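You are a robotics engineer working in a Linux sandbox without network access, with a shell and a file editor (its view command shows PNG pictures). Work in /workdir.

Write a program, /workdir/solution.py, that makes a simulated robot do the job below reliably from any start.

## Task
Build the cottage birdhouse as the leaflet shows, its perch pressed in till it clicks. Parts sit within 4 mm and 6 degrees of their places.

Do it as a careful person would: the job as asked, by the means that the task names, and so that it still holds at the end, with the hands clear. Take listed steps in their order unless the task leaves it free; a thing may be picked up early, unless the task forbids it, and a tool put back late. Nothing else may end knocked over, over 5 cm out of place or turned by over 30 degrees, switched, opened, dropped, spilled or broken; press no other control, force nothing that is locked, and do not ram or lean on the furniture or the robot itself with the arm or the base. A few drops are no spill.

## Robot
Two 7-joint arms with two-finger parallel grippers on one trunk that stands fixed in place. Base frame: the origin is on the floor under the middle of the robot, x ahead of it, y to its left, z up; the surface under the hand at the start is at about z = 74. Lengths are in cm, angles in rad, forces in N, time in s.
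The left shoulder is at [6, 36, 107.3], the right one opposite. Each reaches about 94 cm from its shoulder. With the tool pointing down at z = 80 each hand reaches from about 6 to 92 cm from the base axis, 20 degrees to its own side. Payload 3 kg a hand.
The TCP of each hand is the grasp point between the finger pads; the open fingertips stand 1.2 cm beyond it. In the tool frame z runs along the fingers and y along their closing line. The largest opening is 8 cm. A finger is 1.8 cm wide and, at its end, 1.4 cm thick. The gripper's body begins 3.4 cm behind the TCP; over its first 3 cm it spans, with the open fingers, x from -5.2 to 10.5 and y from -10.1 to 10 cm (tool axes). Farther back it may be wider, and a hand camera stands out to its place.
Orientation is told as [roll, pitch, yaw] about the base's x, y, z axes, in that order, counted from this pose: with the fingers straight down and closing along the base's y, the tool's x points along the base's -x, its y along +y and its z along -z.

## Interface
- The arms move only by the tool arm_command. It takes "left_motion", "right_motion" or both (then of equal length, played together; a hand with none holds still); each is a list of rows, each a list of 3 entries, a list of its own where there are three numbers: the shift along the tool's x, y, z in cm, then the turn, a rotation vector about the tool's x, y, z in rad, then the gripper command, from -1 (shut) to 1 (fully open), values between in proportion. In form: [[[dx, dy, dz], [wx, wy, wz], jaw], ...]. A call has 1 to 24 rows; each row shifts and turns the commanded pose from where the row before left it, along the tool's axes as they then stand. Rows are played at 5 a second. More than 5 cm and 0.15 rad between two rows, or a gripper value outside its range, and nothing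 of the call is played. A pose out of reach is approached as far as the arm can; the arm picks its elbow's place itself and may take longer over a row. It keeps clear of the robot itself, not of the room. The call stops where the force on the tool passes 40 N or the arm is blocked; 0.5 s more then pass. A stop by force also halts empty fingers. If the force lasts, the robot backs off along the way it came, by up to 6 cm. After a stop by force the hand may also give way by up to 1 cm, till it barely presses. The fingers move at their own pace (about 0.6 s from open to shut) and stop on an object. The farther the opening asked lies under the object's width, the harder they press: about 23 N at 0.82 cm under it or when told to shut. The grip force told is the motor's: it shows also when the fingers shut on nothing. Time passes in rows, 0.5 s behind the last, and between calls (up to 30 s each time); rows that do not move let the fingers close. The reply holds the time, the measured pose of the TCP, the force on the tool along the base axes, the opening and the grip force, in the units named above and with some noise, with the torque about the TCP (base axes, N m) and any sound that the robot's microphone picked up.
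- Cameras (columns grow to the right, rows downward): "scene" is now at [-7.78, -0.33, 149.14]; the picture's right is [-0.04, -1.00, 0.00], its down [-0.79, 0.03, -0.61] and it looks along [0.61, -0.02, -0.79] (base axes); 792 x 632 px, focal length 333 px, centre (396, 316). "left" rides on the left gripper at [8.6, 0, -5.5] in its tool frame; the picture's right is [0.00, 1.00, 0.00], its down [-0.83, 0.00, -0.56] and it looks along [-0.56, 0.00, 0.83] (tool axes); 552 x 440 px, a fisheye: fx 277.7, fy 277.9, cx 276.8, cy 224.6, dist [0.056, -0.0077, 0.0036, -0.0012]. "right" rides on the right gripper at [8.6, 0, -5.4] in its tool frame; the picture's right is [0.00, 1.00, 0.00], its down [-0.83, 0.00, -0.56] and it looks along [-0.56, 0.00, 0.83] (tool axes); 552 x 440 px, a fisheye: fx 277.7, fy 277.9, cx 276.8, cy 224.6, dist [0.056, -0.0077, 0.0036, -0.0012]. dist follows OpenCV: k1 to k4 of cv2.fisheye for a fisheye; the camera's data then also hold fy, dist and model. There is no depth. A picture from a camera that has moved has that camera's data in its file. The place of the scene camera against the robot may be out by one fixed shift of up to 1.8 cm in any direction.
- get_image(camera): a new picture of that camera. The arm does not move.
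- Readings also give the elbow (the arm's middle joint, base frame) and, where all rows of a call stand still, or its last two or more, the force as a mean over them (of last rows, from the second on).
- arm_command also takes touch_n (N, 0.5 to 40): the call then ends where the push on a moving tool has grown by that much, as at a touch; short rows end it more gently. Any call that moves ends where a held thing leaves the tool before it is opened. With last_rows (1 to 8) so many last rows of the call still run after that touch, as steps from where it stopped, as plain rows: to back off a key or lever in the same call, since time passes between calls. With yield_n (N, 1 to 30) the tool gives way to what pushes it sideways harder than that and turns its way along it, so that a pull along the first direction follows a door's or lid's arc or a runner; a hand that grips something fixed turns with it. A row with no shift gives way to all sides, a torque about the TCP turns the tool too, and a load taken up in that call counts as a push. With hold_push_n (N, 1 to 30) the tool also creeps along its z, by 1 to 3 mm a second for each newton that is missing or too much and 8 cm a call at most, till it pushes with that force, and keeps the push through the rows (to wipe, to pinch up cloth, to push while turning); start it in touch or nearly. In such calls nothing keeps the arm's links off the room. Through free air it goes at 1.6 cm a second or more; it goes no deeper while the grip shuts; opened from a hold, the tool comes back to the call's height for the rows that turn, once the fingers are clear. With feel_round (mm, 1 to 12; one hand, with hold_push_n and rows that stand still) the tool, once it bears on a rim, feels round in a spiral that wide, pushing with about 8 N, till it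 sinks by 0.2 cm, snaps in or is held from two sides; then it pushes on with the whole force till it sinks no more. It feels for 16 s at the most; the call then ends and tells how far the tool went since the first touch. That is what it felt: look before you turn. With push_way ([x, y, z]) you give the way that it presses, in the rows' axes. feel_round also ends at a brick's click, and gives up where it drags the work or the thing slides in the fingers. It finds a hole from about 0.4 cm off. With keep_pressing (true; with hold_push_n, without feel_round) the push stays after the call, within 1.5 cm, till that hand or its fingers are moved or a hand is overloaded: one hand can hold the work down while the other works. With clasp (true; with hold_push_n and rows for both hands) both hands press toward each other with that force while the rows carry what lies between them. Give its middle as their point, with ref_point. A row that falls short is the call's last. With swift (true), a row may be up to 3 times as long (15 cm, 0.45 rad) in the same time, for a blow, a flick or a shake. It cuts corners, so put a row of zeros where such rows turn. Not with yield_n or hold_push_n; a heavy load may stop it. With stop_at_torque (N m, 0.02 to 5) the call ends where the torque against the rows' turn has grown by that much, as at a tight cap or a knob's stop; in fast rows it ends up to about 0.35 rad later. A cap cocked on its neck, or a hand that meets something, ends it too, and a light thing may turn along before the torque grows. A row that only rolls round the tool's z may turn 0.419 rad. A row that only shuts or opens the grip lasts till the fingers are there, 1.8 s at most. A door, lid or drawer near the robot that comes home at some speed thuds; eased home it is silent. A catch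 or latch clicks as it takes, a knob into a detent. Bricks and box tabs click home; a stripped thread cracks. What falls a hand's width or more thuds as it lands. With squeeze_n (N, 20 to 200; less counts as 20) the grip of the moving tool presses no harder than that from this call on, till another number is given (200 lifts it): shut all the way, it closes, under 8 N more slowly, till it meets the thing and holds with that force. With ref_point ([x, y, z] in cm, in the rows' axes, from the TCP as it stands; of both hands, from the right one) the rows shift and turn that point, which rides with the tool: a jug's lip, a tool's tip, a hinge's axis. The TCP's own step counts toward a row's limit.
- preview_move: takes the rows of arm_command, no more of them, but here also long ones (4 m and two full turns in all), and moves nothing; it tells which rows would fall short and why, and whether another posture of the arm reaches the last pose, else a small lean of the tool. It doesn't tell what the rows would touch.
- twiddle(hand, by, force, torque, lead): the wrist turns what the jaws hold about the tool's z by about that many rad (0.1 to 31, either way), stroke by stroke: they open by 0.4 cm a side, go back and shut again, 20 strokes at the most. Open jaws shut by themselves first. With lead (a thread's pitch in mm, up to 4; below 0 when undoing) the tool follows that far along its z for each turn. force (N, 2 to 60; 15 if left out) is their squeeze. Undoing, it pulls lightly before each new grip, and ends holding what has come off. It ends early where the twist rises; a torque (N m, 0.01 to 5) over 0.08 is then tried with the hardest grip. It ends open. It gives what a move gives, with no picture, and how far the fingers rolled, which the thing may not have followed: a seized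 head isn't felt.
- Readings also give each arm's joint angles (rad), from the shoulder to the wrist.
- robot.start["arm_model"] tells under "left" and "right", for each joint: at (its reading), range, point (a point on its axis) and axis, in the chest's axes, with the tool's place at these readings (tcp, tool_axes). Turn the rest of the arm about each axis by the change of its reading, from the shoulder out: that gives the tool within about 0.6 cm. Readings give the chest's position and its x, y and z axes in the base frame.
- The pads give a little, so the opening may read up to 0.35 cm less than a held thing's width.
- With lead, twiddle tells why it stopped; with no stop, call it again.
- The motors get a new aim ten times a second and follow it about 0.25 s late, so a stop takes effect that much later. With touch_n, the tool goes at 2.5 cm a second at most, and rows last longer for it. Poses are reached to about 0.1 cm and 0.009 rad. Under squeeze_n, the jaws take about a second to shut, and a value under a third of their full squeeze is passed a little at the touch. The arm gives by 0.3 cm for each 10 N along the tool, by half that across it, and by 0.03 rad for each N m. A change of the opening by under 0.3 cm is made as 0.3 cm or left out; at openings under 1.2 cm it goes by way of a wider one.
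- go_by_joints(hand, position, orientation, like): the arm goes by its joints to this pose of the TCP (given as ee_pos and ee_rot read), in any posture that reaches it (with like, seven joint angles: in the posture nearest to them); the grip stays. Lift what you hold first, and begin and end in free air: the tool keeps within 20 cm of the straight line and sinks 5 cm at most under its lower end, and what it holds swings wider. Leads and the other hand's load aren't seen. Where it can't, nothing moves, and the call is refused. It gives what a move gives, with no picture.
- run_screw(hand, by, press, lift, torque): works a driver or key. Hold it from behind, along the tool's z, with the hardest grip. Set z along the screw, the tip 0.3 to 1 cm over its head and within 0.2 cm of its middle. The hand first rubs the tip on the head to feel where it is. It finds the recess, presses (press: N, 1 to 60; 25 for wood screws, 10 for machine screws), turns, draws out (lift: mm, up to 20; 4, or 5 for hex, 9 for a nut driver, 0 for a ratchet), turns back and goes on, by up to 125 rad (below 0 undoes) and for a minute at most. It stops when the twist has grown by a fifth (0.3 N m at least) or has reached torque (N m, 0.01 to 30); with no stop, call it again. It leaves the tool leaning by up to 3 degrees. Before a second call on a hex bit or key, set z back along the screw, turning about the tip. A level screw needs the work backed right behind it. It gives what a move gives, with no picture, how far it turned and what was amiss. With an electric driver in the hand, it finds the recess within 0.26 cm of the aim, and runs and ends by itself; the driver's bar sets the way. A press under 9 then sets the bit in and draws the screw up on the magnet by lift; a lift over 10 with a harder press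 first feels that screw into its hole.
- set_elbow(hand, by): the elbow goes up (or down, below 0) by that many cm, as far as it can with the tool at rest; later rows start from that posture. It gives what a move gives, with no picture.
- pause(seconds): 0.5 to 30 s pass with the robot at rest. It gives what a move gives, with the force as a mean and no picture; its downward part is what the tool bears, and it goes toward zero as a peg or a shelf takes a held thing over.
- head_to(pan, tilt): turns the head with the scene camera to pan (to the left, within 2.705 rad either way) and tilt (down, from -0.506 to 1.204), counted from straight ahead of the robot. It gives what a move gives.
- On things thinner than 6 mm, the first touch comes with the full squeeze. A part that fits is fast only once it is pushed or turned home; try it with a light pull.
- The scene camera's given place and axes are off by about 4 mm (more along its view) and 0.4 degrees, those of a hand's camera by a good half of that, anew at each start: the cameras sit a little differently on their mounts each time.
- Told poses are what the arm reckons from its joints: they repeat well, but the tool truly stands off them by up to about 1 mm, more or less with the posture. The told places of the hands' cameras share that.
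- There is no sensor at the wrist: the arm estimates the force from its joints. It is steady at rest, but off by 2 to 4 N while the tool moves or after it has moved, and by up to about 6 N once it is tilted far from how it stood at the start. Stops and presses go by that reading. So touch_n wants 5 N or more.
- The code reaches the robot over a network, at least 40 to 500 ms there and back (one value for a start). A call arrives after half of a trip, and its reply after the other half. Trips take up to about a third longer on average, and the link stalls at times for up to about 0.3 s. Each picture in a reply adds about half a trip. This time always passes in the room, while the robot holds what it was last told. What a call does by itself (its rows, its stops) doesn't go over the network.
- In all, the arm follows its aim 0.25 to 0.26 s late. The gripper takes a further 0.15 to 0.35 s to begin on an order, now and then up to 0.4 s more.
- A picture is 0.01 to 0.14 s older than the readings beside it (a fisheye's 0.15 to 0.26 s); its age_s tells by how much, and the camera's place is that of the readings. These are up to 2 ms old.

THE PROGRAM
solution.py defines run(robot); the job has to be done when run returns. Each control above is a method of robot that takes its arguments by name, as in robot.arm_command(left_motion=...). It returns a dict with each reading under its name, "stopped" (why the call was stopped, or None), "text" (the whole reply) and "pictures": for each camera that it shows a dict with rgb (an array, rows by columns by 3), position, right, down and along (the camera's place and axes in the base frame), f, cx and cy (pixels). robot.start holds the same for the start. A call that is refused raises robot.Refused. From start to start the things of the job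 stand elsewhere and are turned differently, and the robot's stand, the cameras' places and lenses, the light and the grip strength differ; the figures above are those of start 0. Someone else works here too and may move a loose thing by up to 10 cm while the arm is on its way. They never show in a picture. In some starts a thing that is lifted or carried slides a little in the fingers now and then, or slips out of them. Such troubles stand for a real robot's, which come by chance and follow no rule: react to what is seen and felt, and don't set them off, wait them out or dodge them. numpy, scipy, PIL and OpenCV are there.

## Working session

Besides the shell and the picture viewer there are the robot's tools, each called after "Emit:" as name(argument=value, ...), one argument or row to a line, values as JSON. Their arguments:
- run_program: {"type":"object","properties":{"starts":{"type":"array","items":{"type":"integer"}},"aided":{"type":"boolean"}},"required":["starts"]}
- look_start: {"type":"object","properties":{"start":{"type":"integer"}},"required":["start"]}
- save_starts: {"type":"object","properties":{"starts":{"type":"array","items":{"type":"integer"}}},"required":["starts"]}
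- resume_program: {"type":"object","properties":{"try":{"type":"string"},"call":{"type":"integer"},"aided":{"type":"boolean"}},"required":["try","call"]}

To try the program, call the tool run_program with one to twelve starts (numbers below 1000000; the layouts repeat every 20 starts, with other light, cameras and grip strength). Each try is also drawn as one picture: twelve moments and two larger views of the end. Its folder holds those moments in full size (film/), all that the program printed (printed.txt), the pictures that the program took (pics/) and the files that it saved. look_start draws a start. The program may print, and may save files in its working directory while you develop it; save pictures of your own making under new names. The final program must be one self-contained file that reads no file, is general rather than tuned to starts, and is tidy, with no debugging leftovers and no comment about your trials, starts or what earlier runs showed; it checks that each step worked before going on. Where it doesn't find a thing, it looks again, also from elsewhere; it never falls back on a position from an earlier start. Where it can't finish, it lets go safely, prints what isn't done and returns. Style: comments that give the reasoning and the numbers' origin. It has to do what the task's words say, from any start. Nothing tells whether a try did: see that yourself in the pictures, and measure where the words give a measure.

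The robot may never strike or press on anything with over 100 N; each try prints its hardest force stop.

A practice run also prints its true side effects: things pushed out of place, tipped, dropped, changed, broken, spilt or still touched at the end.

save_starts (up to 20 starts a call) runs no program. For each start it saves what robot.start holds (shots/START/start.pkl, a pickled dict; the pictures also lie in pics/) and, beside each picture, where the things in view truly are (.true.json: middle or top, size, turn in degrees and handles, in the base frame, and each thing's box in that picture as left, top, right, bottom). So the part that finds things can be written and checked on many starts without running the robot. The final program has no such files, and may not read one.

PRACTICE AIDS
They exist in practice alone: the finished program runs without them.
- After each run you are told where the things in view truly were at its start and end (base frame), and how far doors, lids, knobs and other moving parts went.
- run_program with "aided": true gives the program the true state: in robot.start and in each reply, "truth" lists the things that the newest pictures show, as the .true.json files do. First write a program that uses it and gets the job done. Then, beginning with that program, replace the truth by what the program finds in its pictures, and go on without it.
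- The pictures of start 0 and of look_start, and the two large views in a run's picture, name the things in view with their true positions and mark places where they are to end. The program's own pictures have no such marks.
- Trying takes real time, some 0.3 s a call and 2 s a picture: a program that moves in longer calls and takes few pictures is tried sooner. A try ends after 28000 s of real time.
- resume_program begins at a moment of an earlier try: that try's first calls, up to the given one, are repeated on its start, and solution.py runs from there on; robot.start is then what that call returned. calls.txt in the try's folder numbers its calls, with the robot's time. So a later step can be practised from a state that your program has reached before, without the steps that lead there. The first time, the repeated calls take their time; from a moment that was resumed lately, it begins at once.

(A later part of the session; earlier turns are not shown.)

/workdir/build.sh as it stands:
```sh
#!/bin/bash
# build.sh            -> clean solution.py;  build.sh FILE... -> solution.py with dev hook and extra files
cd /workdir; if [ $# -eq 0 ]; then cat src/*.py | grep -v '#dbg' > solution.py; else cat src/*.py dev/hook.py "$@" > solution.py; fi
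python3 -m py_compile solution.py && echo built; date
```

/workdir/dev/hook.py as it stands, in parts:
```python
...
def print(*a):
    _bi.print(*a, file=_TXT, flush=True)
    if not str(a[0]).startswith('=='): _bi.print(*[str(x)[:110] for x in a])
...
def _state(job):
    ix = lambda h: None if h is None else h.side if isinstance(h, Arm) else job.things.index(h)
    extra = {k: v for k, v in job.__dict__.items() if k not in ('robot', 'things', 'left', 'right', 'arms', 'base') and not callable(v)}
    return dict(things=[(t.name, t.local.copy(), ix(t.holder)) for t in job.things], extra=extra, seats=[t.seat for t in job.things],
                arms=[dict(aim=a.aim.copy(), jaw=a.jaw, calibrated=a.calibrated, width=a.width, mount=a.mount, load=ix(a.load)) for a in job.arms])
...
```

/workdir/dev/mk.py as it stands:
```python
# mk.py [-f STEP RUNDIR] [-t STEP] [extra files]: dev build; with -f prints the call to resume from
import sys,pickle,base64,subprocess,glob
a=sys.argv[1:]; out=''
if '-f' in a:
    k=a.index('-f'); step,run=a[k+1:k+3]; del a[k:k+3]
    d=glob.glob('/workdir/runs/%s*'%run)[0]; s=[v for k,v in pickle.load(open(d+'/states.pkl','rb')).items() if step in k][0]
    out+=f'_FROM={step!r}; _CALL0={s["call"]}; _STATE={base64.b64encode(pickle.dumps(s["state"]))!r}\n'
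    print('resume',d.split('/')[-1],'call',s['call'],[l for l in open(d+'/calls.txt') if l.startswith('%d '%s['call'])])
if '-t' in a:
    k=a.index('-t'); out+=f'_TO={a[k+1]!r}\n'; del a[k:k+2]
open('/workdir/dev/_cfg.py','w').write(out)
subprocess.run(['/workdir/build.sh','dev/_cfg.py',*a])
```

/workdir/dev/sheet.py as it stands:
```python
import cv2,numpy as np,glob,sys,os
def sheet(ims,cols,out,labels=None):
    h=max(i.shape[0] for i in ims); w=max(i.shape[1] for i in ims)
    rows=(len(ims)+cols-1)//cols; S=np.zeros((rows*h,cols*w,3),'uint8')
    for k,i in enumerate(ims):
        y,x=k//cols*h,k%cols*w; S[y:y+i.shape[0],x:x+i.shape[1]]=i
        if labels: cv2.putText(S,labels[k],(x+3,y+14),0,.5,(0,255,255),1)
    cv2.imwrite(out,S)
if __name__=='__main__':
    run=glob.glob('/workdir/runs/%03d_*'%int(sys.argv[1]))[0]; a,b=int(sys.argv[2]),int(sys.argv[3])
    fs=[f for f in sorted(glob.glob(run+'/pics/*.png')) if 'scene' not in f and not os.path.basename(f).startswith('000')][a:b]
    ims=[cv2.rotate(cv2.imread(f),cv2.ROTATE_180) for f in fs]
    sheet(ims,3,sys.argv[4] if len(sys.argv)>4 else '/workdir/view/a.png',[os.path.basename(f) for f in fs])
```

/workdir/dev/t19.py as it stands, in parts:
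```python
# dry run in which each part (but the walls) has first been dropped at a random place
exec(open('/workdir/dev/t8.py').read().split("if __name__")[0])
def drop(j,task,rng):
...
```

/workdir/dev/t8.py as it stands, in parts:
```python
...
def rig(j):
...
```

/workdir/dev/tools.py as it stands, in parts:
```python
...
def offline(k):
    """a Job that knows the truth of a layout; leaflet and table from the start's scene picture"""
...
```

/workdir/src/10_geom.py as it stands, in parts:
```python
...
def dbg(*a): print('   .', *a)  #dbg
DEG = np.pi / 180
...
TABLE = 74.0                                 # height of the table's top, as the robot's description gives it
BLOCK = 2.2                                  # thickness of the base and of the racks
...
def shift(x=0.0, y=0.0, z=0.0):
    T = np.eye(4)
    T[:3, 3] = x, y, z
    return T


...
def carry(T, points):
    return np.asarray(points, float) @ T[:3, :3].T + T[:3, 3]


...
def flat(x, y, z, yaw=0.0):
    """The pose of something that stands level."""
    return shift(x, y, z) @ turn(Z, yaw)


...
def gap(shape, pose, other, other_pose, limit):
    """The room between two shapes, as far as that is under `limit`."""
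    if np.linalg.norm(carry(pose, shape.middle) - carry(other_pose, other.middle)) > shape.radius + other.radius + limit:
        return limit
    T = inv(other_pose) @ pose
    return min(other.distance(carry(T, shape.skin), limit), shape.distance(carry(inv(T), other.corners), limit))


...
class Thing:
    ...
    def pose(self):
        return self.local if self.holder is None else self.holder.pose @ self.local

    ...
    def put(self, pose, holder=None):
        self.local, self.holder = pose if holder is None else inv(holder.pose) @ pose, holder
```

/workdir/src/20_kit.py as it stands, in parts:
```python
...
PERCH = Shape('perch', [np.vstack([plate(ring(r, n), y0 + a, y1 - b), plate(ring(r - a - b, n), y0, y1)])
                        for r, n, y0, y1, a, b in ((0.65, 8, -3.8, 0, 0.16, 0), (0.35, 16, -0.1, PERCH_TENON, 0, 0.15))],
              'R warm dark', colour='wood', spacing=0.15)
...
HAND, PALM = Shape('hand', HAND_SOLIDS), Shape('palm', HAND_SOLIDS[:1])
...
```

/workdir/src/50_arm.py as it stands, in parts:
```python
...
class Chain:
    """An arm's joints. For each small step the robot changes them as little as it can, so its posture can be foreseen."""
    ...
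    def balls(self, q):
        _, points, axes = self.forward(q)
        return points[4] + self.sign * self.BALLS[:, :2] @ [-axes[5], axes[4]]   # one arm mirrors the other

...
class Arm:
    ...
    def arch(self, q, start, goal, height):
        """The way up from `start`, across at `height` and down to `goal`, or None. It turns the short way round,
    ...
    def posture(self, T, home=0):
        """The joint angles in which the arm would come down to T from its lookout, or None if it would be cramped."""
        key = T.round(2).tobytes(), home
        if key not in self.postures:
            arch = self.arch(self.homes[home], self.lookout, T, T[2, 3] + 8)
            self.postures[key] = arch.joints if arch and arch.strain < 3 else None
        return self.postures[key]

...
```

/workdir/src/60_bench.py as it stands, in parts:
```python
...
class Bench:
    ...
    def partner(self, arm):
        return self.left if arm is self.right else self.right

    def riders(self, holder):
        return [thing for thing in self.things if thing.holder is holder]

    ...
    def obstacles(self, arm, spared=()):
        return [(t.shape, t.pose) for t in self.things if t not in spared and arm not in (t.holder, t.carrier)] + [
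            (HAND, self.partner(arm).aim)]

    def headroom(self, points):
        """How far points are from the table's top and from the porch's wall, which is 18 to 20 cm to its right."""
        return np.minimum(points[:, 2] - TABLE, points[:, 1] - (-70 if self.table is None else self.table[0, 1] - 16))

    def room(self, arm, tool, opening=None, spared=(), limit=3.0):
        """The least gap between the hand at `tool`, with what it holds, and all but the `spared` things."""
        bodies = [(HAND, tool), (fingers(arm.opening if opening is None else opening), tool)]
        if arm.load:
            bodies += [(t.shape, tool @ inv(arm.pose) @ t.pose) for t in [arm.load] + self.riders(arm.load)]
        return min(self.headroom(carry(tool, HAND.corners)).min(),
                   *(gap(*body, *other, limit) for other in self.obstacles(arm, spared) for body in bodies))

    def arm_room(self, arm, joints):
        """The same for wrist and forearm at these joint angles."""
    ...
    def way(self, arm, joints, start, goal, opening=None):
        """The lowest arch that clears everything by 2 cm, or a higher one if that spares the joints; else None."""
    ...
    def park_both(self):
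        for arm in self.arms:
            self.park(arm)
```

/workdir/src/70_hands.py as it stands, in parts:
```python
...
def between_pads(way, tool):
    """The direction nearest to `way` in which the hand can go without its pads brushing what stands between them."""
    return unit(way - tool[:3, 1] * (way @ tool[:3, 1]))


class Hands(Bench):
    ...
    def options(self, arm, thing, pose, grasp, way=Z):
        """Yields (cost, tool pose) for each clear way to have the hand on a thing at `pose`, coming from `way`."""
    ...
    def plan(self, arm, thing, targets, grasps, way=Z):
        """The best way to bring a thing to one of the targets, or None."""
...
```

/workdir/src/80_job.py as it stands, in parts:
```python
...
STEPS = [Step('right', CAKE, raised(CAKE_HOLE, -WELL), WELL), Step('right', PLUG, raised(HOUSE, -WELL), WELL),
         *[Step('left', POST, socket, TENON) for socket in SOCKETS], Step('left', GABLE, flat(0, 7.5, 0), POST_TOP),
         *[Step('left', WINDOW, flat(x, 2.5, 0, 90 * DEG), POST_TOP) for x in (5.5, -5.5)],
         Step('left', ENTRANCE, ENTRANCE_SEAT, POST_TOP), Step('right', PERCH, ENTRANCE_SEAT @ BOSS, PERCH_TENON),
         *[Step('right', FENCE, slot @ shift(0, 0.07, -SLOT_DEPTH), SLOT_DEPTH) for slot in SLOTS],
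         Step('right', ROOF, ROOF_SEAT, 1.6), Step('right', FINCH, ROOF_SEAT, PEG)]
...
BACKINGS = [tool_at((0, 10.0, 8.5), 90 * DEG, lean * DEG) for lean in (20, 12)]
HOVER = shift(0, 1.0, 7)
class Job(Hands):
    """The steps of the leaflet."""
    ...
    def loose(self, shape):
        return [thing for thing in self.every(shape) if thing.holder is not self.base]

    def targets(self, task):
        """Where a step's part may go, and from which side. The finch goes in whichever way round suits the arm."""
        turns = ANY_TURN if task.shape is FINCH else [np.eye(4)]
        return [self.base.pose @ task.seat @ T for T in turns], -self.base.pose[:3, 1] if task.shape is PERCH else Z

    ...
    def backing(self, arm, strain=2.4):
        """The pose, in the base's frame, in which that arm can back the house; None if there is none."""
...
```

```bash
cd /workdir && python3 dev/mk.py && cat dev/t8.py && sed -n 1,175p dev/tools.py | cut -c1-220 | grep -v "^$" | sed -n '1,40p;100,150p'
```

```text
built
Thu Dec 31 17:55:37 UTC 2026
# offline dry run of planning and travel on the true layouts
exec(open('/workdir/dev/tools.py').read())
import io,contextlib
def dbg(*a):
    if a[0]=='detour': print('detour',end=' ')
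OffRobot.Refused=KeyError
def invented(k):
    """a layout made of the table-relative places of the real ones, each thing from another"""
    rng=np.random.default_rng(k); js=invented.js=getattr(invented,'js',None) or [offline(i) for i in range(20)]
    j=offline(int(rng.integers(20))); tops=[t for t in j.things if t.holder is None]
    while True:
        done=[]
        for t in sorted(tops,key=lambda t:(t.shape is not LEAFLET,-t.shape.radius)):
            for _ in range(200 if t.shape is not LEAFLET else 0):
                o=js[rng.integers(20)]; T=shift(*(j.table[0]-o.table[0]))@o.every(t.shape)[0].pose
                free=t.shape in (BASE,ROOF,FINCH)
                t.local=about(carry(T,t.shape.middle),flat(*rng.normal(0,2,2),0,rng.uniform(-3.2,3.2) if free else rng.normal(0,.1)))@T
                if within(carry(t.pose,t.shape.corners)[:,:2],j.table,1.5) and all(gap(t.shape,t.pose,u.shape,u.pose,3)>=2.5 for u in done): break
            else:
                if t.shape is not LEAFLET: break
            done.append(t)
        else: return j
def fine(path):
    n=1+int(max(np.divide(extent(*path),(2,.1)))); return [blend(*path,k/n) for k in range(1,n+1)]
def rig(j):
    for a in j.arms:
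        def go(T,speed=4,slack=.5,a=a,**k):
            tr=a.chain.follow(a.joints,fine([a.aim,T]))
            if tr is None: raise Trouble('kinematics')
            a.aim=T; a.reply[a.side+'_joint angles']=tr[-1]; a.reply[a.side+'_ee_pos']=T[:3,3]; a.reply[a.side+'_ee_rot']=Rotation.from_matrix(T[:3,:3]@DOWN[:3,:3]).as_euler('xyz')
            j.least=min(j.least,min(a.chain.slack(q) for q in tr))
        def grip(o,a=a): a.reply[a.side+'_grip_width']=o or j.w
        def home(k,a=a,go=go):
            if apart(a.aim,a.lookout)[0]>1: print('jump',end=' ')
            a.aim=a.lookout; a.reply[a.side+'_joint angles']=a.homes[k]; go(a.lookout,a=a)
        a.go=a.glide=a.settle=go; a.grip=grip; a.go_home=home; a.calibrated=True; go(a.lookout)
        a.feel=lambda way,l,s,f,go=go,a=a:(go(shift(*(way*(l-.05)))@a.aim),0)[1]
        a.feel_round=lambda *s,a=a:setattr(a,'clicks',a.clicks+1)
    plan=j.plan
    def p(*a,**k):
        r=plan(*a,**k)
        if r: j.w=r.grasp.width; j.g=r
        return r
    j.plan=p
    def reloc(arm,t):
        if t.shape is FINCH and t.holder is None and abs(t.pose[2,1])<.5 and t.origin is not None: t.local=flat(*t.pose[:2,3],0,1.)@FINCH.rests[0]
        return True
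    j.relocate=reloc; j.sight=lambda *a,**k:None; j.line_up=lambda *a,**k:None; j.enter_boss=lambda arm,wall,out:arm.go(wall.pose@BOSS@inv(arm.load.local))
    def in_seat(arm,thing,seat): thing.holder,thing.local,thing.seat=j.base,seat,seat; j.used=arm.side; return True
    j.check_seat=in_seat
    cs=j.choose_site
    def c():
        t=time.time(); s,b=cs(); print('site',s[:2,3].round(),round(yaw_of(s)/DEG),[x.name[-5:] for x in b],'%.0fs'%(time.time()-t),end=' '); return s,b
    j.choose_site=c
def dry(k,j=None):
    j=j or (offline(k) if k<20 else invented(k)); j.least=9; rig(j); print(k,end=': ')
    for (name,act),task in zip(j.steps()[1:],[None]+STEPS+[None]):
        j.least=9
        with contextlib.redirect_stdout(io.StringIO()) as out: ok=j.attempt(name,act,4)
        print(out.getvalue().replace('\n',';')[:130],end='')
        if not ok: print('FAIL',name,DBG.get('why'),end=''); break
        if task and j.used!=task.side: print(f'[{name}: {j.used}]',end=' ')
        if j.least<.03: print(f'({name} slack {j.least:.2f})',end=' ')
    print(flush=True); return j
if __name__=='__main__':
    for k in map(int,sys.argv[1:]): dry(k)
import sys,glob,pickle,json,os,time
sys.path.insert(0,'/workdir/dev')
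from geo import load,rect
from sheet import sheet
for _f in sorted(glob.glob('/workdir/src/*.py')): exec(compile(open(_f).read(),_f,'exec'))
np.set_printoptions(precision=3,suppress=True,linewidth=160)
def draw(sightings,poses=None,k=3,pad=25,gain=1.2,rot=True):
    s0=sightings[0]; uv=np.vstack([s.uv for s in sightings])
    h,w=s0.view.rgb.shape[:2]
    if len(uv)==0: uv=np.array([[0,0],[w,h]])
    x0,y0=np.maximum(uv.min(0)-pad,0).astype(int); x1,y1=np.minimum(uv.max(0)+pad,[w,h]).astype(int)
    if k>20: k=k/max(x1-x0,y1-y0)
    im=np.clip(s0.view.rgb[y0:y1,x0:x1,::-1]*gain,0,255).astype('uint8'); im=cv2.resize(im,None,fx=k,fy=k,interpolation=cv2.INTER_CUBIC)
    for i,s in enumerate(sightings):
        p=s.uv if poses is None else s.view.pixels(carry(poses[i],s.points))
        if not hasattr(s,'seen'): continue
        m=((p-s.seen)*s.normal).sum(1)
        for q,f,e in zip(p,s.found,m):
            c=(0,255,0) if f and abs(e)<.5 else (0,200,255) if f and abs(e)<1 else (0,0,255)
            cv2.circle(im,tuple(np.round(((q-[x0,y0]+.5)*k-.5)*16).astype(int)),16,c,-1,cv2.LINE_AA,4)
    return cv2.rotate(im,cv2.ROTATE_180) if rot and s0.view.dist is not None else im
def rundir(run,start=None): return glob.glob('/workdir/runs/%03d_start%s'%(run,'*' if start is None else start))[0]
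_LOADED=[]
class LazyView(View):
    def __init__(s,pic,f):
        View.__init__(s,dict(pic,rgb=np.ones((2,2,3)))); s.file=f; del s.rgb,s.light
    def __getattr__(s,k):
        if k not in ('rgb','light'): raise AttributeError(k)
        s.rgb=cv2.imread(s.file)[:,:,::-1].astype(np.float32); s.light=(s.rgb/s.rgb.mean())**2.2; _LOADED.append(s)
        if len(_LOADED)>45:
            o=_LOADED.pop(0); del o.rgb,o.light; o.channels={}; o.search=None
        return s.__dict__[k]
def views(run,start=None,mounts=None,only=None):
    d=rundir(run,start); L=pickle.load(open(d+'/views.pkl','rb'))
    fs=[f for f in glob.glob(d+'/pics/*.png') if 'scene' not in f and not os.path.basename(f).startswith('000')]
    fs.sort(key=lambda f:int(os.path.basename(f).split('_')[0])); fs=fs[len(fs)-len(L):] if len(fs)>len(L) else fs
    out=[]
    for i,(l,f) in enumerate(zip(L,fs)):
        if only is not None and not only(i,l): out.append(None); continue
        v=LazyView(l['pic'],f); m=l['mount'] if mounts is None else mounts[l['side']]
            n1,n2,p=shape.face1[k],shape.face2[k],shape.points[k]; D=np.linalg.pinv(np.array([n1,n2])); r={}
            for n,d,second in ((n1,D[:,0],0),(n2,D[:,1],1)):
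                key=(*(n.round(2)+0.),round(n@p,2))
                if shape.mark[k] and second and np.abs(n).max()<.999: key=('ring',round(shape.mark[k]))
                elif 1e-3<abs(n[np.abs(n).argsort()[1]]) and len(shape.solids[0].normals)>12: key=('round',round(n@p,2))
                r[keys.setdefault(key,len(keys))]=(s.view.pixels(carry(T,p+.01*d))-base[j])@s.normal[j]/.01
            rows.append((r,m[j],s.weight[j],s.sign[j]))
    A=np.zeros((len(rows),len(keys)+1)); b=np.array([r[1] for r in rows]); w0=np.array([r[2] for r in rows])
    for i,r in enumerate(rows):
        for k,v in r[0].items(): A[i,k]=v
        A[i,-1]=r[3]
    d=np.zeros(A.shape[1]); pri=np.diag(np.r_[np.full(len(keys),sig**-2.),.1**-2])
    for sc in (3,2,1,.7,.7):
        w=w0/(1+((b+A@d)/sc)**2)**2; H=A.T@(w[:,None]*A)+pri; d=np.linalg.solve(H,-A.T@(w*b))
    sd=np.sqrt(np.diag(np.linalg.inv(H)))
    if show: print('  ',*[f'{tuple(float(q) if not isinstance(q,str) else q for q in k)}:{d[i]:+.2f}' for k,i in sorted(keys.items(),key=lambda t:str(t[0])) if sd[i]<.03],'bias %.2f'%d[-1])
    return mv(x),S,P
DBG=_DBG
if os.path.exists('/workdir/view/a.png'): os.remove('/workdir/view/a.png')
class OffRobot:
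    def __init__(s,k): s.start=pickle.load(open(f'/workdir/shots/{k%20}/start.pkl','rb'))
def offline(k):
    """a Job that knows the truth of a layout; leaflet and table from the start's scene picture"""
    r=OffRobot(k); j=Job(r); t=truth(k)
    for a in j.arms: a.aim=a.lookout; a.reaches=lambda *p:True; a.reply=dict(a.reply); a.reply[a.side+'_joint angles']=a.homes[0]
    ref={BASE:t['base'][0],ROOF:t['roof'][0],WALL_RACK:t['window'][1]@shift(0,3,-.8),POST_RACK:t['post'][1]@shift(0,2.9,-2.1),FENCE_RACK:t['fence'][0]@shift(0,2.6,-.6),CAKE:t['cake'][0],FINCH:t['finch'][0],PLUG:t['plug']
    for sh,T in ref.items():
        th=Thing(sh,T); j.things+=[th]+[Thing(p,U,th) for p,U in sh.stock]
    j.base=j.things[0]; f=f'/workdir/dev/cache_leaf{k%20}.pkl'
    if not os.path.exists(f):
        sc=View(r.start['pictures']['scene']); j.set_head_right.__func__
        x,su=align([(sc,BASE,[])],lambda x:[inv(shift(*x)@sc.pose)@j.base.pose],[1,1,1],(10,8,5,3,2)); sc.pose=shift(*x)@sc.pose
        j.table=Search(sc).table(); pickle.dump((j.table,j.seek(LEAFLET,[sc],j.things)),open(f,'wb'))
    j.table,L=pickle.load(open(f,'rb'))
    if L is not None: j.things.append(Thing(LEAFLET,L))
    return j
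def plan_view(j,extra=(),k=3):
    im=np.full((100*k,160*k,3),255,'uint8'); px=lambda P:np.int32(np.c_[80-P[:,1],115-P[:,0]]*k)
    cv2.rectangle(im,*map(tuple,px(j.table).tolist()),(180,200,220),-1)
    for sh,T,c in [(t.shape,t.pose,(0,0,0)) for t in j.things]+list(extra):
        for s in sh.solids: cv2.polylines(im,[cv2.convexHull(px(carry(T,s.corners)))],True,c,1)
    return im
```

```bash
cd /workdir && sed -i 's|class OffRobot:\n||' dev/tools.py && python3 - <<'EOF'
s=open('/workdir/dev/tools.py').read()
s=s.replace("open(f'/workdir/shots/{k%20}/start.pkl','rb'))","open(f'/workdir/shots/{k if os.path.exists(f\"/workdir/shots/{k}/start.pkl\") else k%20}/start.pkl','rb'))")
open('/workdir/dev/tools.py','w').write(s)
EOF
grep -n -A8 "^def truth" dev/tools.py | cut -c1-200; cat > /tmp/p1.py <<'EOF'
exec(open('/workdir/dev/t8.py').read().split("if __name__")[0])
def setup(k,bx,by,px,py,pyaw,yaw=-90):
    j=offline(k); j.least=9; rig(j); j.base.local=flat(bx,by,TABLE+BLOCK,yaw*DEG)
    for task in STEPS[:8]:
        t=j.loose(task.shape)[0]; t.holder,t.local,t.seat=j.base,task.seat,task.seat
    p=j.loose(PERCH)[0]; p.put(flat(px,py,0,pyaw*DEG)@shift(*-carry(PERCH.rests[0],PERCH.middle)[:2])@PERCH.rests[0]); return j,p
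def why(j,p):
    task=STEPS[8]; targets,way=j.targets(task)
    for arm in j.arms:
        h=j.partner(arm); out=[]
        for T in BACKINGS:
            tool=j.base.pose@T; w=j.way(h,h.homes[0],h.lookout,j.base.pose@HOVER@T,8); q=h.posture(tool)
            out.append((w and round(w.strain,2),q is not None and round(j.arm_room(h,q),1),round(j.room(h,tool,8,j.riders(j.base)),1)))
        g=PERCH.grasps[0]; pl=j.plan(arm,p,targets,[g],way)
        print('  ',arm.side,'backing',out,'place',[round(c,1) for c,_ in j.options(arm,p,targets[0],g,way)],'pick',[round(c,1) for c,_ in j.options(arm,p,p.pose,g)],pl and round(pl.cost,1))
if __name__=='__main__':
  for a in ((317,53,-13.1,48,-54,90),(323,59,-9,36,-15,0)):
    for dx,dy in ((0,0),(.3,0),(-.3,0),(0,.3),(0,-.3)):
        j,p=setup(a[0],a[1]+dx,a[2]+dy,*a[3:]); print(a[0],dx,dy); why(j,p)
EOF
python3 /tmp/p1.py 2>&1 | sed 's/np.float64//g' | cut -c1-200
```

```text
44:def truth(start):
45-    t=json.load(open(f'/workdir/shots/{start%20}/pics/000_scene.true.json'))['things']; o={}
46-    for x in t:
47-        n=x['name'].split()[-1] if 'wall' not in x['name'] else x['name'].split()[0]; c=x['centre']; F=lambda z:flat(c[0],c[1],z,x['yaw']*DEG)
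48-        T={'base':F(76.2),'plug':F(74),'cake':F(74),'post':F(76.1),'window':F(74.8),'gable':F(74.8),'entrance':F(74.8)@shift(0,.45,0),'fence':F(74.6),'roof':F(84),
49-           'finch':F(74.9)@turn(X,90*DEG)@shift(.1,0,-1.4),'perch':F(74.6)@shift(0,1.5,0)}[n]
50-        if n=='finch' and x['tilt']<80: T=F(c[2])@turn(Y,x['tilt']*DEG)@shift(.1,0,-1.4)
51-        o.setdefault(n,[]).append(T)
52-    return o
317 0 0
   left backing [(0, 3.0, 3.0), (0, 3.0, 3.0)] place [] pick [] None
   right backing [(None, False, 3.0), ((1.91), 3.0, 3.0)] place [] pick [(2.3)] None
317 0.3 0
   left backing [(0, 3.0, 3.0), (0, 3.0, 3.0)] place [] pick [] None
   right backing [(None, False, 3.0), (None, 3.0, 3.0)] place [] pick [(2.3)] None
317 -0.3 0
   left backing [(0, 3.0, 3.0), (0, 3.0, 3.0)] place [] pick [] None
   right backing [(None, False, 3.0), ((1.89), 3.0, 3.0)] place [] pick [(2.3)] None
317 0 0.3
   left backing [(0, 3.0, 3.0), (0, 3.0, 3.0)] place [] pick [] None
   right backing [(None, False, 3.0), ((1.75), 3.0, 3.0)] place [] pick [(2.3)] None
317 0 -0.3
   left backing [(0, 3.0, 3.0), (0, 3.0, 3.0)] place [] pick [] None
   right backing [(None, False, 3.0), (None, 3.0, 3.0)] place [] pick [(2.3)] None
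323 0 0
   left backing [(0, 3.0, 3.0), (0, 3.0, 3.0)] place [] pick [(1.6)] None
   right backing [(None, False, 3.0), (None, False, 3.0)] place [] pick [(2.0)] None
323 0.3 0
   left backing [(0, 3.0, 3.0), (0, 3.0, 3.0)] place [] pick [(1.6)] None
   right backing [(None, False, 3.0), (None, False, 3.0)] place [] pick [(2.0)] None
323 -0.3 0
   left backing [(0, 3.0, 3.0), (0, 3.0, 3.0)] place [] pick [(1.6)] None
   right backing [(None, False, 3.0), (None, False, 3.0)] place [] pick [(2.0)] None
323 0 0.3
   left backing [(0, 3.0, 3.0), (0, 3.0, 3.0)] place [] pick [(1.6)] None
   right backing [(None, False, 3.0), (None, False, 3.0)] place [] pick [(2.0)] None
323 0 -0.3
   left backing [(0, 3.0, 3.0), (0, 3.0, 3.0)] place [] pick [(1.6)] None
   right backing [(None, False, 3.0), (None, False, 3.0)] place [] pick [(2.0)] None
```

```bash
cd /workdir && cat > /tmp/p2.py <<'EOF'
exec(open('/tmp/p1.py').read().split("if __name__=='__main__':\n  for")[0])
def detail(j,p):
    task=STEPS[8]; targets,way=j.targets(task); g=PERCH.grasps[0]; tool=targets[0]@g.tool
    for arm in j.arms:
        blocks=[o for o in j.things if o is not p and (o is j.base or o.shape.stock)]
        gs=[(b.name[-6:],round(gap(HAND,tool,b.shape,b.pose,3),1)) for b in blocks if gap(HAND,tool,b.shape,b.pose,3)<3]
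        room=[round(j.room(arm,shift(*(k*between_pads(way,tool)))@tool,g.opening,[p,*blocks],1.5),2) for k in (0,2.5,7)]
        hs=[]
        for h in range(5):
            a=arm.arch(arm.homes[h],arm.lookout,tool,tool[2,3]+8)
            if a is None: hs.append(None); continue
            q=a.joints; balls=arm.chain.balls(q); rad=Chain.BALLS[:,2]
            near=min([((cdist(carry(T,sh.skin),balls)-rad).min().round(1),sh.name[-8:]) for sh,T in j.obstacles(arm)])
            hs.append((round(a.strain,1),round(j.arm_room(arm,q),1),near,round(np.hypot(*(balls-j.partner(arm).chain.shoulder).T[:2]).min()-22,1),round((j.headroom(balls)-rad).min(),1)))
        print(' ',arm.side,gs,room); [print('     ',h) for h in hs]
if __name__=='__main__':
  for a in ((317,53,-13.1,48,-54,90),(323,59,-9,36,-15,0),(323,55,-7,36,-15,0)):
    j,p=setup(*a); print(a); detail(j,p)
EOF
python3 /tmp/p2.py 2>&1 | sed 's/np.float64//g' | cut -c1-200
```

```text
(317, 53, -13.1, 48, -54, 90)
  left [('base', (0.7))] [(-0.93), (-0.88), (-0.26)]
      ((5.1), 3.0, ((3.9), 'ner post'), (17.1), (14.3))
      ((4.4), 3.0, ((3.5), 'dow wall'), (14.5), (12.8))
      None
      ((4.5), 3.0, ((3.5), 'dow wall'), (14.1), (12.6))
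      None
  right [('base', (0.7))] [(-0.93), (-0.88), (-0.26)]
      (0, 3.0, ((3.5), 'ble wall'), (49.1), (17.1))
      (0, 3.0, ((3.6), 'ble wall'), (30.4), (17.1))
      ((2.9), (2.2), ((2.2), 'ner post'), (47.0), (14.1))
      (0, 3.0, ((3.7), 'ble wall'), (25.8), (17.0))
      ((3.1), (1.8), ((1.8), 'ner post'), (46.4), (12.7))
(323, 59, -9, 36, -15, 0)
  left [('base', (0.7))] [(-0.93), (-0.88), (-0.26)]
      None
      None
      None
      None
      None
  right [('base', (0.7))] [(-0.93), (-0.88), (-0.26)]
      (0, 3.0, ((3.5), 'dow wall'), (49.2), (16.4))
      (0, 3.0, ((3.6), 'dow wall'), (29.7), (16.5))
      ((1.9), (1.9), ((1.9), 'ner post'), (47.4), (13.1))
      (0, 3.0, ((3.5), 'dow wall'), (26.5), (16.4))
      ((2.0), (1.8), ((1.8), 'ner post'), (47.1), (12.1))
(323, 55, -7, 36, -15, 0)
  left [('base', (0.7))] [(-0.93), (-0.88), (-0.26)]
      (0, 3.0, ((4.1), 'ner post'), (22.8), (15.0))
      (0, 3.0, ((3.4), 'dow wall'), (16.8), (12.2))
      None
      (0, 3.0, ((3.2), 'ner post'), (15.8), (11.7))
      None
  right [('base', (0.7))] [(-0.93), (-0.88), (-0.26)]
      (0, 3.0, ((3.7), 'dow wall'), (45.6), (16.7))
      (0, 3.0, ((3.7), 'dow wall'), (27.6), (16.7))
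      ((3.1), (1.9), ((1.9), 'ner post'), (43.3), (13.4))
      (0, 3.0, ((3.6), 'dow wall'), (23.3), (16.5))
      ((3.3), (1.8), ((1.8), 'ner post'), (42.9), (12.1))
```

View /workdir/runs/035_start323/film.png

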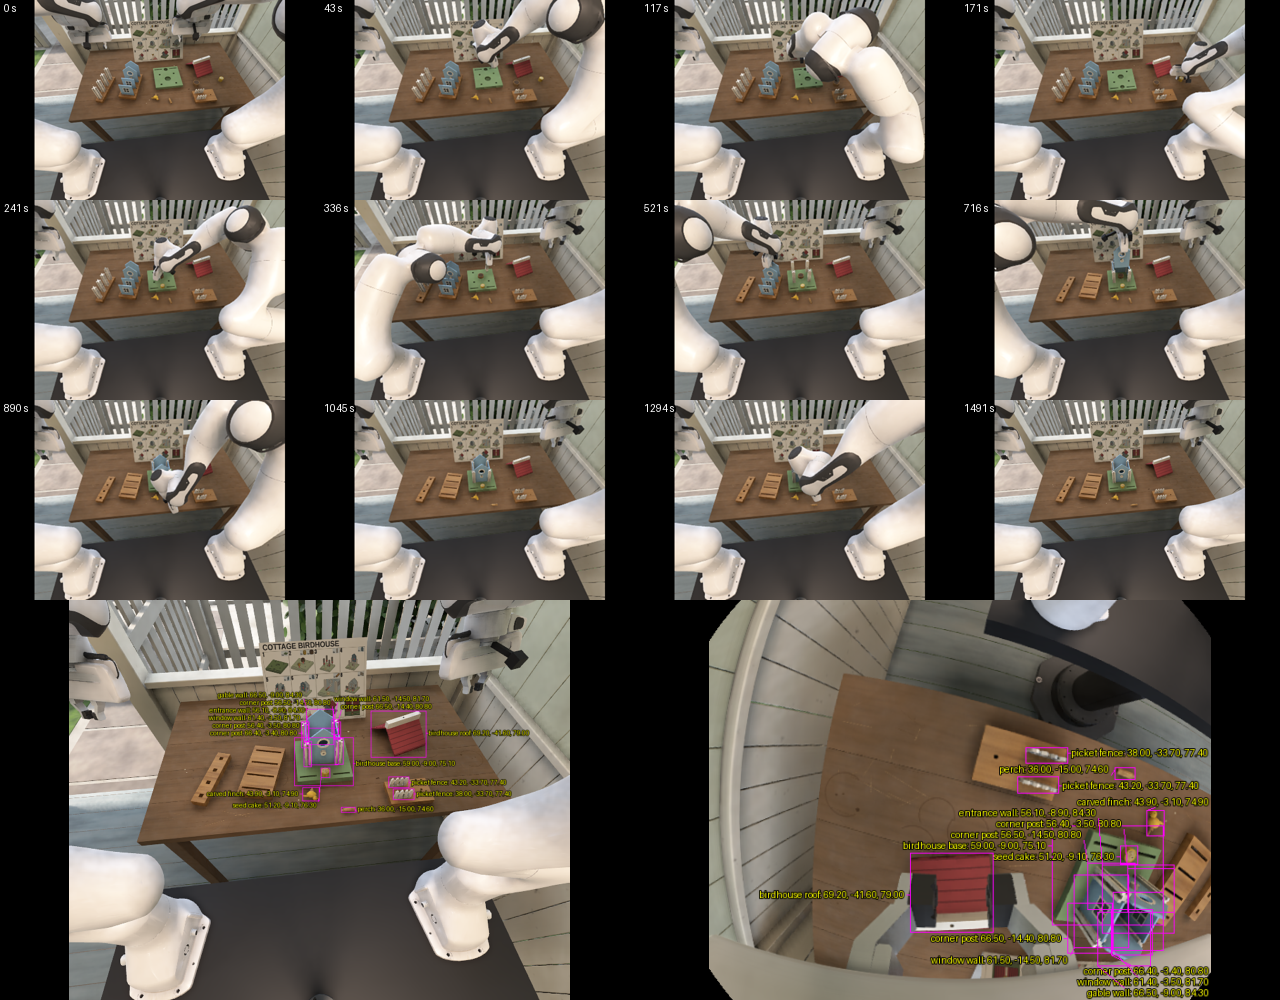

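```bash
cd /workdir && sed -i 's/STEPS\[:8\]/STEPS[:10]/; s/STEPS\[8\]/STEPS[10]/' /tmp/p1.py /tmp/p2.py && python3 /tmp/p1.py 2>&1 | sed 's/np.float64//g' | cut -c1-200; python3 /tmp/p2.py 2>&1 | sed 's/np.float64//g' | cut -c1-200
```

```text
317 0 0
   left backing [(0, 3.0, 3.0), (0, 3.0, 3.0)] place [(3.5)] pick [] None
   right backing [(None, False, 3.0), ((1.91), 3.0, 3.0)] place [(3.8)] pick [(2.3)] 6.1
317 0.3 0
   left backing [(0, 3.0, 3.0), (0, 3.0, 3.0)] place [(3.5)] pick [] None
   right backing [(None, False, 3.0), (None, 3.0, 3.0)] place [(3.8)] pick [(2.3)] 6.1
317 -0.3 0
   left backing [(0, 3.0, 3.0), (0, 3.0, 3.0)] place [(3.5)] pick [] None
   right backing [(None, False, 3.0), ((1.89), 3.0, 3.0)] place [(3.8)] pick [(2.3)] 6.1
317 0 0.3
   left backing [(0, 3.0, 3.0), (0, 3.0, 3.0)] place [(3.5)] pick [] None
   right backing [(None, False, 3.0), ((1.75), 3.0, 3.0)] place [(3.8)] pick [(2.3)] 6.1
317 0 -0.3
   left backing [(0, 3.0, 3.0), (0, 3.0, 3.0)] place [(3.5)] pick [] None
   right backing [(None, False, 3.0), (None, 3.0, 3.0)] place [(3.9)] pick [(2.3)] 6.1
323 0 0
   left backing [(0, 3.0, 3.0), (0, 3.0, 3.0)] place [(3.5)] pick [(1.6)] None
   right backing [(None, False, 3.0), (None, False, 3.0)] place [(3.8)] pick [(2.0)] 6.3
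323 0.3 0
   left backing [(0, 3.0, 3.0), (0, 3.0, 3.0)] place [(3.5)] pick [(1.6)] None
   right backing [(None, False, 3.0), (None, False, 3.0)] place [(3.8)] pick [(2.0)] 6.3
323 -0.3 0
   left backing [(0, 3.0, 3.0), (0, 3.0, 3.0)] place [(3.5)] pick [(1.6)] None
   right backing [(None, False, 3.0), (None, False, 3.0)] place [(3.8)] pick [(2.0)] 6.3
323 0 0.3
   left backing [(0, 3.0, 3.0), (0, 3.0, 3.0)] place [(3.5)] pick [(1.6)] None
   right backing [(None, False, 3.0), (None, False, 3.0)] place [(3.8)] pick [(2.0)] 6.3
323 0 -0.3
   left backing [(0, 3.0, 3.0), (0, 3.0, 3.0)] place [(3.5)] pick [(1.6)] None
   right backing [(None, False, 3.0), (None, False, 3.0)] place [(3.8)] pick [(2.0)] 6.3
(317, 53, -13.1, 48, -54, 90)
  left [] [(0.7), 1.5, 1.5]
      (0, 3.0, ((12.4), 'nce wall'), (20.4), (17.9))
      ((3.5), 3.0, ((14.4), 'nce wall'), (13.3), (13.2))
      None
      ((3.8), 3.0, ((15.0), 'ner post'), (11.9), (11.9))
      None
  right [] [(0.7), 1.5, 1.5]
      (0, 3.0, ((11.2), 'nce wall'), (39.9), (21.3))
      ((3.9), 3.0, ((14.7), 'nce wall'), (14.6), (12.6))
      (0, 3.0, ((12.1), 'nce wall'), (41.3), (18.6))
      ((3.6), 3.0, ((15.2), 'ner post'), (16.0), (11.5))
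      (0, 3.0, ((12.7), 'nce wall'), (41.8), (17.1))
(323, 59, -9, 36, -15, 0)
  left [] [(0.7), 1.5, 1.5]
      (0, 3.0, ((12.5), 'nce wall'), (27.5), (17.7))
      ((4.7), 3.0, ((14.0), 'finch'), (14.5), (13.2))
      ((4.9), 3.0, ((13.8), 'perch'), (13.0), (15.0))
      ((4.7), 3.0, ((13.1), 'finch'), (13.5), (11.8))
      None
  right [] [(0.7), 1.5, 1.5]
      (0, 3.0, ((11.6), 'nce wall'), (40.5), (20.0))
      ((2.6), 3.0, ((12.6), 'perch'), (14.6), (13.6))
      ((0.6), 3.0, ((12.5), 'nce wall'), (41.3), (17.5))
      ((2.1), 3.0, ((11.0), 'perch'), (16.3), (11.7))
      (0, 3.0, ((13.0), 'nce wall'), (41.4), (16.4))
(323, 55, -7, 36, -15, 0)
  left [] [(0.7), 1.5, 1.5]
      (0, 3.0, ((12.2), 'nce wall'), (26.1), (18.4))
      ((4.3), 3.0, ((14.2), 'nce wall'), (14.2), (13.6))
      None
      ((4.1), 3.0, ((15.0), 'nce wall'), (13.6), (12.0))
      ((5.3), 3.0, ((12.7), 'nce wall'), (26.2), (17.2))
  right [] [(0.7), 1.5, 1.5]
      (0, 3.0, ((11.6), 'nce wall'), (36.5), (20.2))
      ((1.9), 3.0, ((13.4), 'perch'), (14.1), (13.5))
      ((1.7), 3.0, ((12.2), 'nce wall'), (37.2), (18.3))
      ((1.6), 3.0, ((12.5), 'perch'), (15.1), (11.8))
      (0, 3.0, ((12.7), 'nce wall'), (37.5), (17.2))
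```

```bash
cd /workdir && cat > /tmp/x1.py <<'EOF'

_take0 = Job.take
def _take(self, task):
    if task.shape is PERCH:
        self.park_both(); p = self.loose(PERCH)[0]; targets, way = self.targets(task); g = PERCH.grasps[0]
        _pk.dump(_state(self), open('perch%d.pkl' % self.robot.n, 'wb'))
        for arm in self.arms:
            dbg('why', arm.side, self.backing(self.partner(arm)) is not None, [round(c, 1) for c, _ in self.options(arm, p, targets[0], g, way)], [round(c, 1) for c, _ in self.options(arm, p, p.pose, g)], p.pose[2])
    return _take0(self, task)
Job.take = _take
_att0 = Job.attempt
Job.attempt = lambda self, name, action, tries=7: _att0(self, name, action, 2 if name == 'perch' else tries)
EOF
python3 dev/mk.py -t "picket fence 1" /tmp/x1.py
```

```text
built
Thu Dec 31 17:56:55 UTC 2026
```

Emit:
run_program(
  starts=[317,323,327],
  aided=true,
)

```text
start 317: the program ran to its end; ended at 1039 s after 530 calls; force stops 0; side effects: none; picture: runs/037_start317/film.png
truly, at the start (base frame, cm): birdhouse base middle [64.2, -24.2, 75.1], turned 173.0 degrees; nest plug middle [56.3, -65.5, 75.5], turned -49.0 degrees; seed cake middle [36.4, -53.1, 75.5], turned -92.0 degrees; corner post middle [47.2, 25.4, 80.8], turned -100.0 degrees; corner post middle [52.9, 24.4, 80.8], turned -100.0 degrees; corner post middle [58.6, 23.4, 80.8], turned -100.0 degrees; corner post middle [64.4, 22.4, 80.8], turned -100.0 degrees; window wall middle [40.7, 4.4, 80.3], turned -78.0 degrees; window wall middle [46.5, 5.7, 80.3], turned -78.0 degrees; entrance wall middle [52.0, 6.8, 82.9], turned -78.0 degrees; gable wall middle [58.0, 8.1, 82.9], turned -78.0 degrees; picket fence middle [41.3, -38.7, 77.4], turned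 -89.0 degrees; picket fence middle [46.5, -38.5, 77.4], turned -89.0 degrees; birdhouse roof middle [68.1, -49.4, 79.0], turned 57.0 degrees; carved finch middle [34.2, -33.2, 74.9], turned 75.0 degrees; perch middle [47.9, -22.2, 74.6], turned -74.0 degrees
truly, at the end (base frame, cm): birdhouse base middle [53.0, -13.0, 75.1], turned -90.0 degrees; nest plug middle [55.5, -13.1, 76.3], turned 26.0 degrees; seed cake middle [45.2, -13.0, 76.3], turned -140.0 degrees; corner post middle [50.5, -7.5, 80.8], turned -180.0 degrees; corner post middle [50.5, -18.5, 80.8], turned 179.0 degrees; corner post middle [60.5, -7.6, 80.8], turned 180.0 degrees; corner post middle [60.5, -18.6, 80.8], turned 180.0 degrees; window wall middle [55.6, -18.6, 81.7], turned -180.0 degrees; window wall middle [55.5, -7.6, 81.7], turned 180.0 degrees; entrance wall middle [50.1, -13.1, 84.3], turned -90.0 degrees; gable wall middle [60.5, -13.0, 84.3], turned -90.0 degrees; picket fence middle [41.3, -38.7, 77.4], turned -89.0 degrees; picket fence middle [46.5, -38.5, 77.4], turned -89.0 degrees; birdhouse roof middle [68.1, -49.4, 79.0], turned 57.0 degrees; carved finch middle [34.2, -33.2, 74.9], turned 75.0 degrees; perch middle [48.0, -54.0, 74.6], turned 90.0 degrees
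perch: there is no way to take the perch
perch: there is no way to take the perch
Not done: perch, picket fence 1, picket fence 2

start 323: the program ran to its end; ended at 941 s after 496 calls; force stops 0; side effects: none; picture: runs/037_start323/film.png
truly, at the start (base frame, cm): birdhouse base middle [61.3, -14.0, 75.1], turned 91.0 degrees; nest plug middle [52.1, -34.3, 75.5], turned -153.0 degrees; seed cake middle [54.2, -54.2, 75.5], turned 38.0 degrees; corner post middle [46.3, 34.1, 80.8], turned -107.0 degrees; corner post middle [51.9, 32.4, 80.8], turned -107.0 degrees; corner post middle [57.4, 30.7, 80.8], turned -107.0 degrees; corner post middle [63.0, 29.0, 80.8], turned -107.0 degrees; window wall middle [46.9, 15.5, 80.3], turned -104.0 degrees; window wall middle [52.8, 14.0, 80.3], turned -104.0 degrees; entrance wall middle [58.1, 12.7, 82.9], turned -104.0 degrees; gable wall middle [64.1, 11.2, 82.9], turned -104.0 degrees; picket fence middle [38.0, -33.7, 77.4], turned -89.0 degrees; picket fence middle [43.2, -33.7, 77.4], turned -89.0 degrees; birdhouse roof middle [69.2, -41.6, 79.0], turned -162.0 degrees; carved finch middle [43.9, -3.1, 74.9], turned -100.0 degrees; perch middle [39.7, -13.0, 74.6], turned -79.0 degrees
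truly, at the end (base frame, cm): birdhouse base middle [55.4, -6.9, 75.1], turned -90.0 degrees; nest plug middle [57.8, -7.0, 76.3], turned -121.0 degrees; seed cake middle [47.7, -7.0, 76.3], turned 105.0 degrees; corner post middle [62.9, -12.4, 80.8], turned -178.0 degrees; corner post middle [62.9, -1.4, 80.8], turned 178.0 degrees; corner post middle [52.9, -12.4, 80.8], turned 180.0 degrees; corner post middle [52.8, -1.4, 80.8], turned -178.0 degrees; window wall middle [57.8, -12.4, 81.7], turned 180.0 degrees; window wall middle [57.8, -1.4, 81.7], turned 180.0 degrees; entrance wall middle [52.4, -6.9, 84.3], turned -90.0 degrees; gable wall middle [62.9, -6.9, 84.3], turned -90.0 degrees; picket fence middle [47.1, -12.9, 77.6], turned 90.0 degrees; picket fence middle [43.2, -33.7, 77.4], turned -89.0 degrees; birdhouse roof middle [69.2, -41.6, 79.0], turned -162.0 degrees; carved finch middle [38.8, 20.9, 74.9], turned -179.0 degrees; perch middle [50.2, -6.9, 82.2], turned -90.0 degrees
The birdhouse is built.

start 327: the program ran to its end; ended at 1614 s after 743 calls; force stops 0; side effects: none; picture: runs/037_start327/film.png
truly, at the start (base frame, cm): birdhouse base middle [66.7, 4.7, 75.1], turned -90.0 degrees; nest plug middle [59.7, -48.5, 75.5], turned 77.0 degrees; seed cake middle [46.0, -42.0, 75.5], turned -78.0 degrees; corner post middle [54.8, 38.7, 80.8], turned -69.0 degrees; corner post middle [60.2, 40.8, 80.8], turned -69.0 degrees; corner post middle [65.6, 43.0, 80.8], turned -69.0 degrees; corner post middle [71.0, 45.1, 80.8], turned -69.0 degrees; window wall middle [61.8, 26.1, 80.3], turned -94.0 degrees; window wall middle [67.7, 25.7, 80.3], turned -94.0 degrees; entrance wall middle [73.3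, 25.3, 82.9], turned -94.0 degrees; gable wall middle [79.4, 25.0, 82.9], turned -94.0 degrees; picket fence middle [47.3, -25.4, 77.4], turned -76.0 degrees; picket fence middle [52.4, -24.1, 77.4], turned -76.0 degrees; birdhouse roof middle [69.1, -22.3, 79.0], turned 6.0 degrees; carved finch middle [51.3, -5.9, 74.9], turned -119.0 degrees; perch middle [61.9, -9.2, 74.6], turned -107.0 degrees
truly, at the end (base frame, cm): birdhouse base middle [55.2, -1.0, 75.1], turned -91.0 degrees; nest plug middle [57.7, -1.0, 76.3], turned 143.0 degrees; seed cake middle [47.4, -0.9, 76.3], turned -3.0 degrees; corner post middle [62.6, -6.6, 80.8], turned 180.0 degrees; corner post middle [62.7, 4.4, 80.8], turned -2.0 degrees; corner post middle [52.6, -6.4, 80.8], turned 179.0 degrees; corner post middle [52.7, 4.6, 80.8], turned 179.0 degrees; window wall middle [57.7, -6.5, 81.7], turned 179.0 degrees; window wall middle [57.8, 4.6, 81.7], turned 179.0 degrees; entrance wall middle [52.2, -0.9, 84.3], turned -91.0 degrees; gable wall middle [62.7, -1.0, 84.3], turned -90.0 degrees; picket fence middle [46.8, -6.9, 77.6], turned 89.0 degrees; picket fence middle [52.4, -24.1, 77.4], turned -76.0 degrees; birdhouse roof middle [69.1, -22.3, 79.0], turned 6.0 degrees; carved finch middle [47.9, 15.0, 74.9], turned 180.0 degrees; perch middle [49.9, -0.9, 82.2], turned -91.0 degrees
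corner post 2: the corner post has slipped out of the fingers
corner post 2: the corner post has slipped out of the fingers
corner post 2: the corner post has slipped out of the fingers
corner post 3: the corner post has slipped out of the fingers
The birdhouse is built.
```

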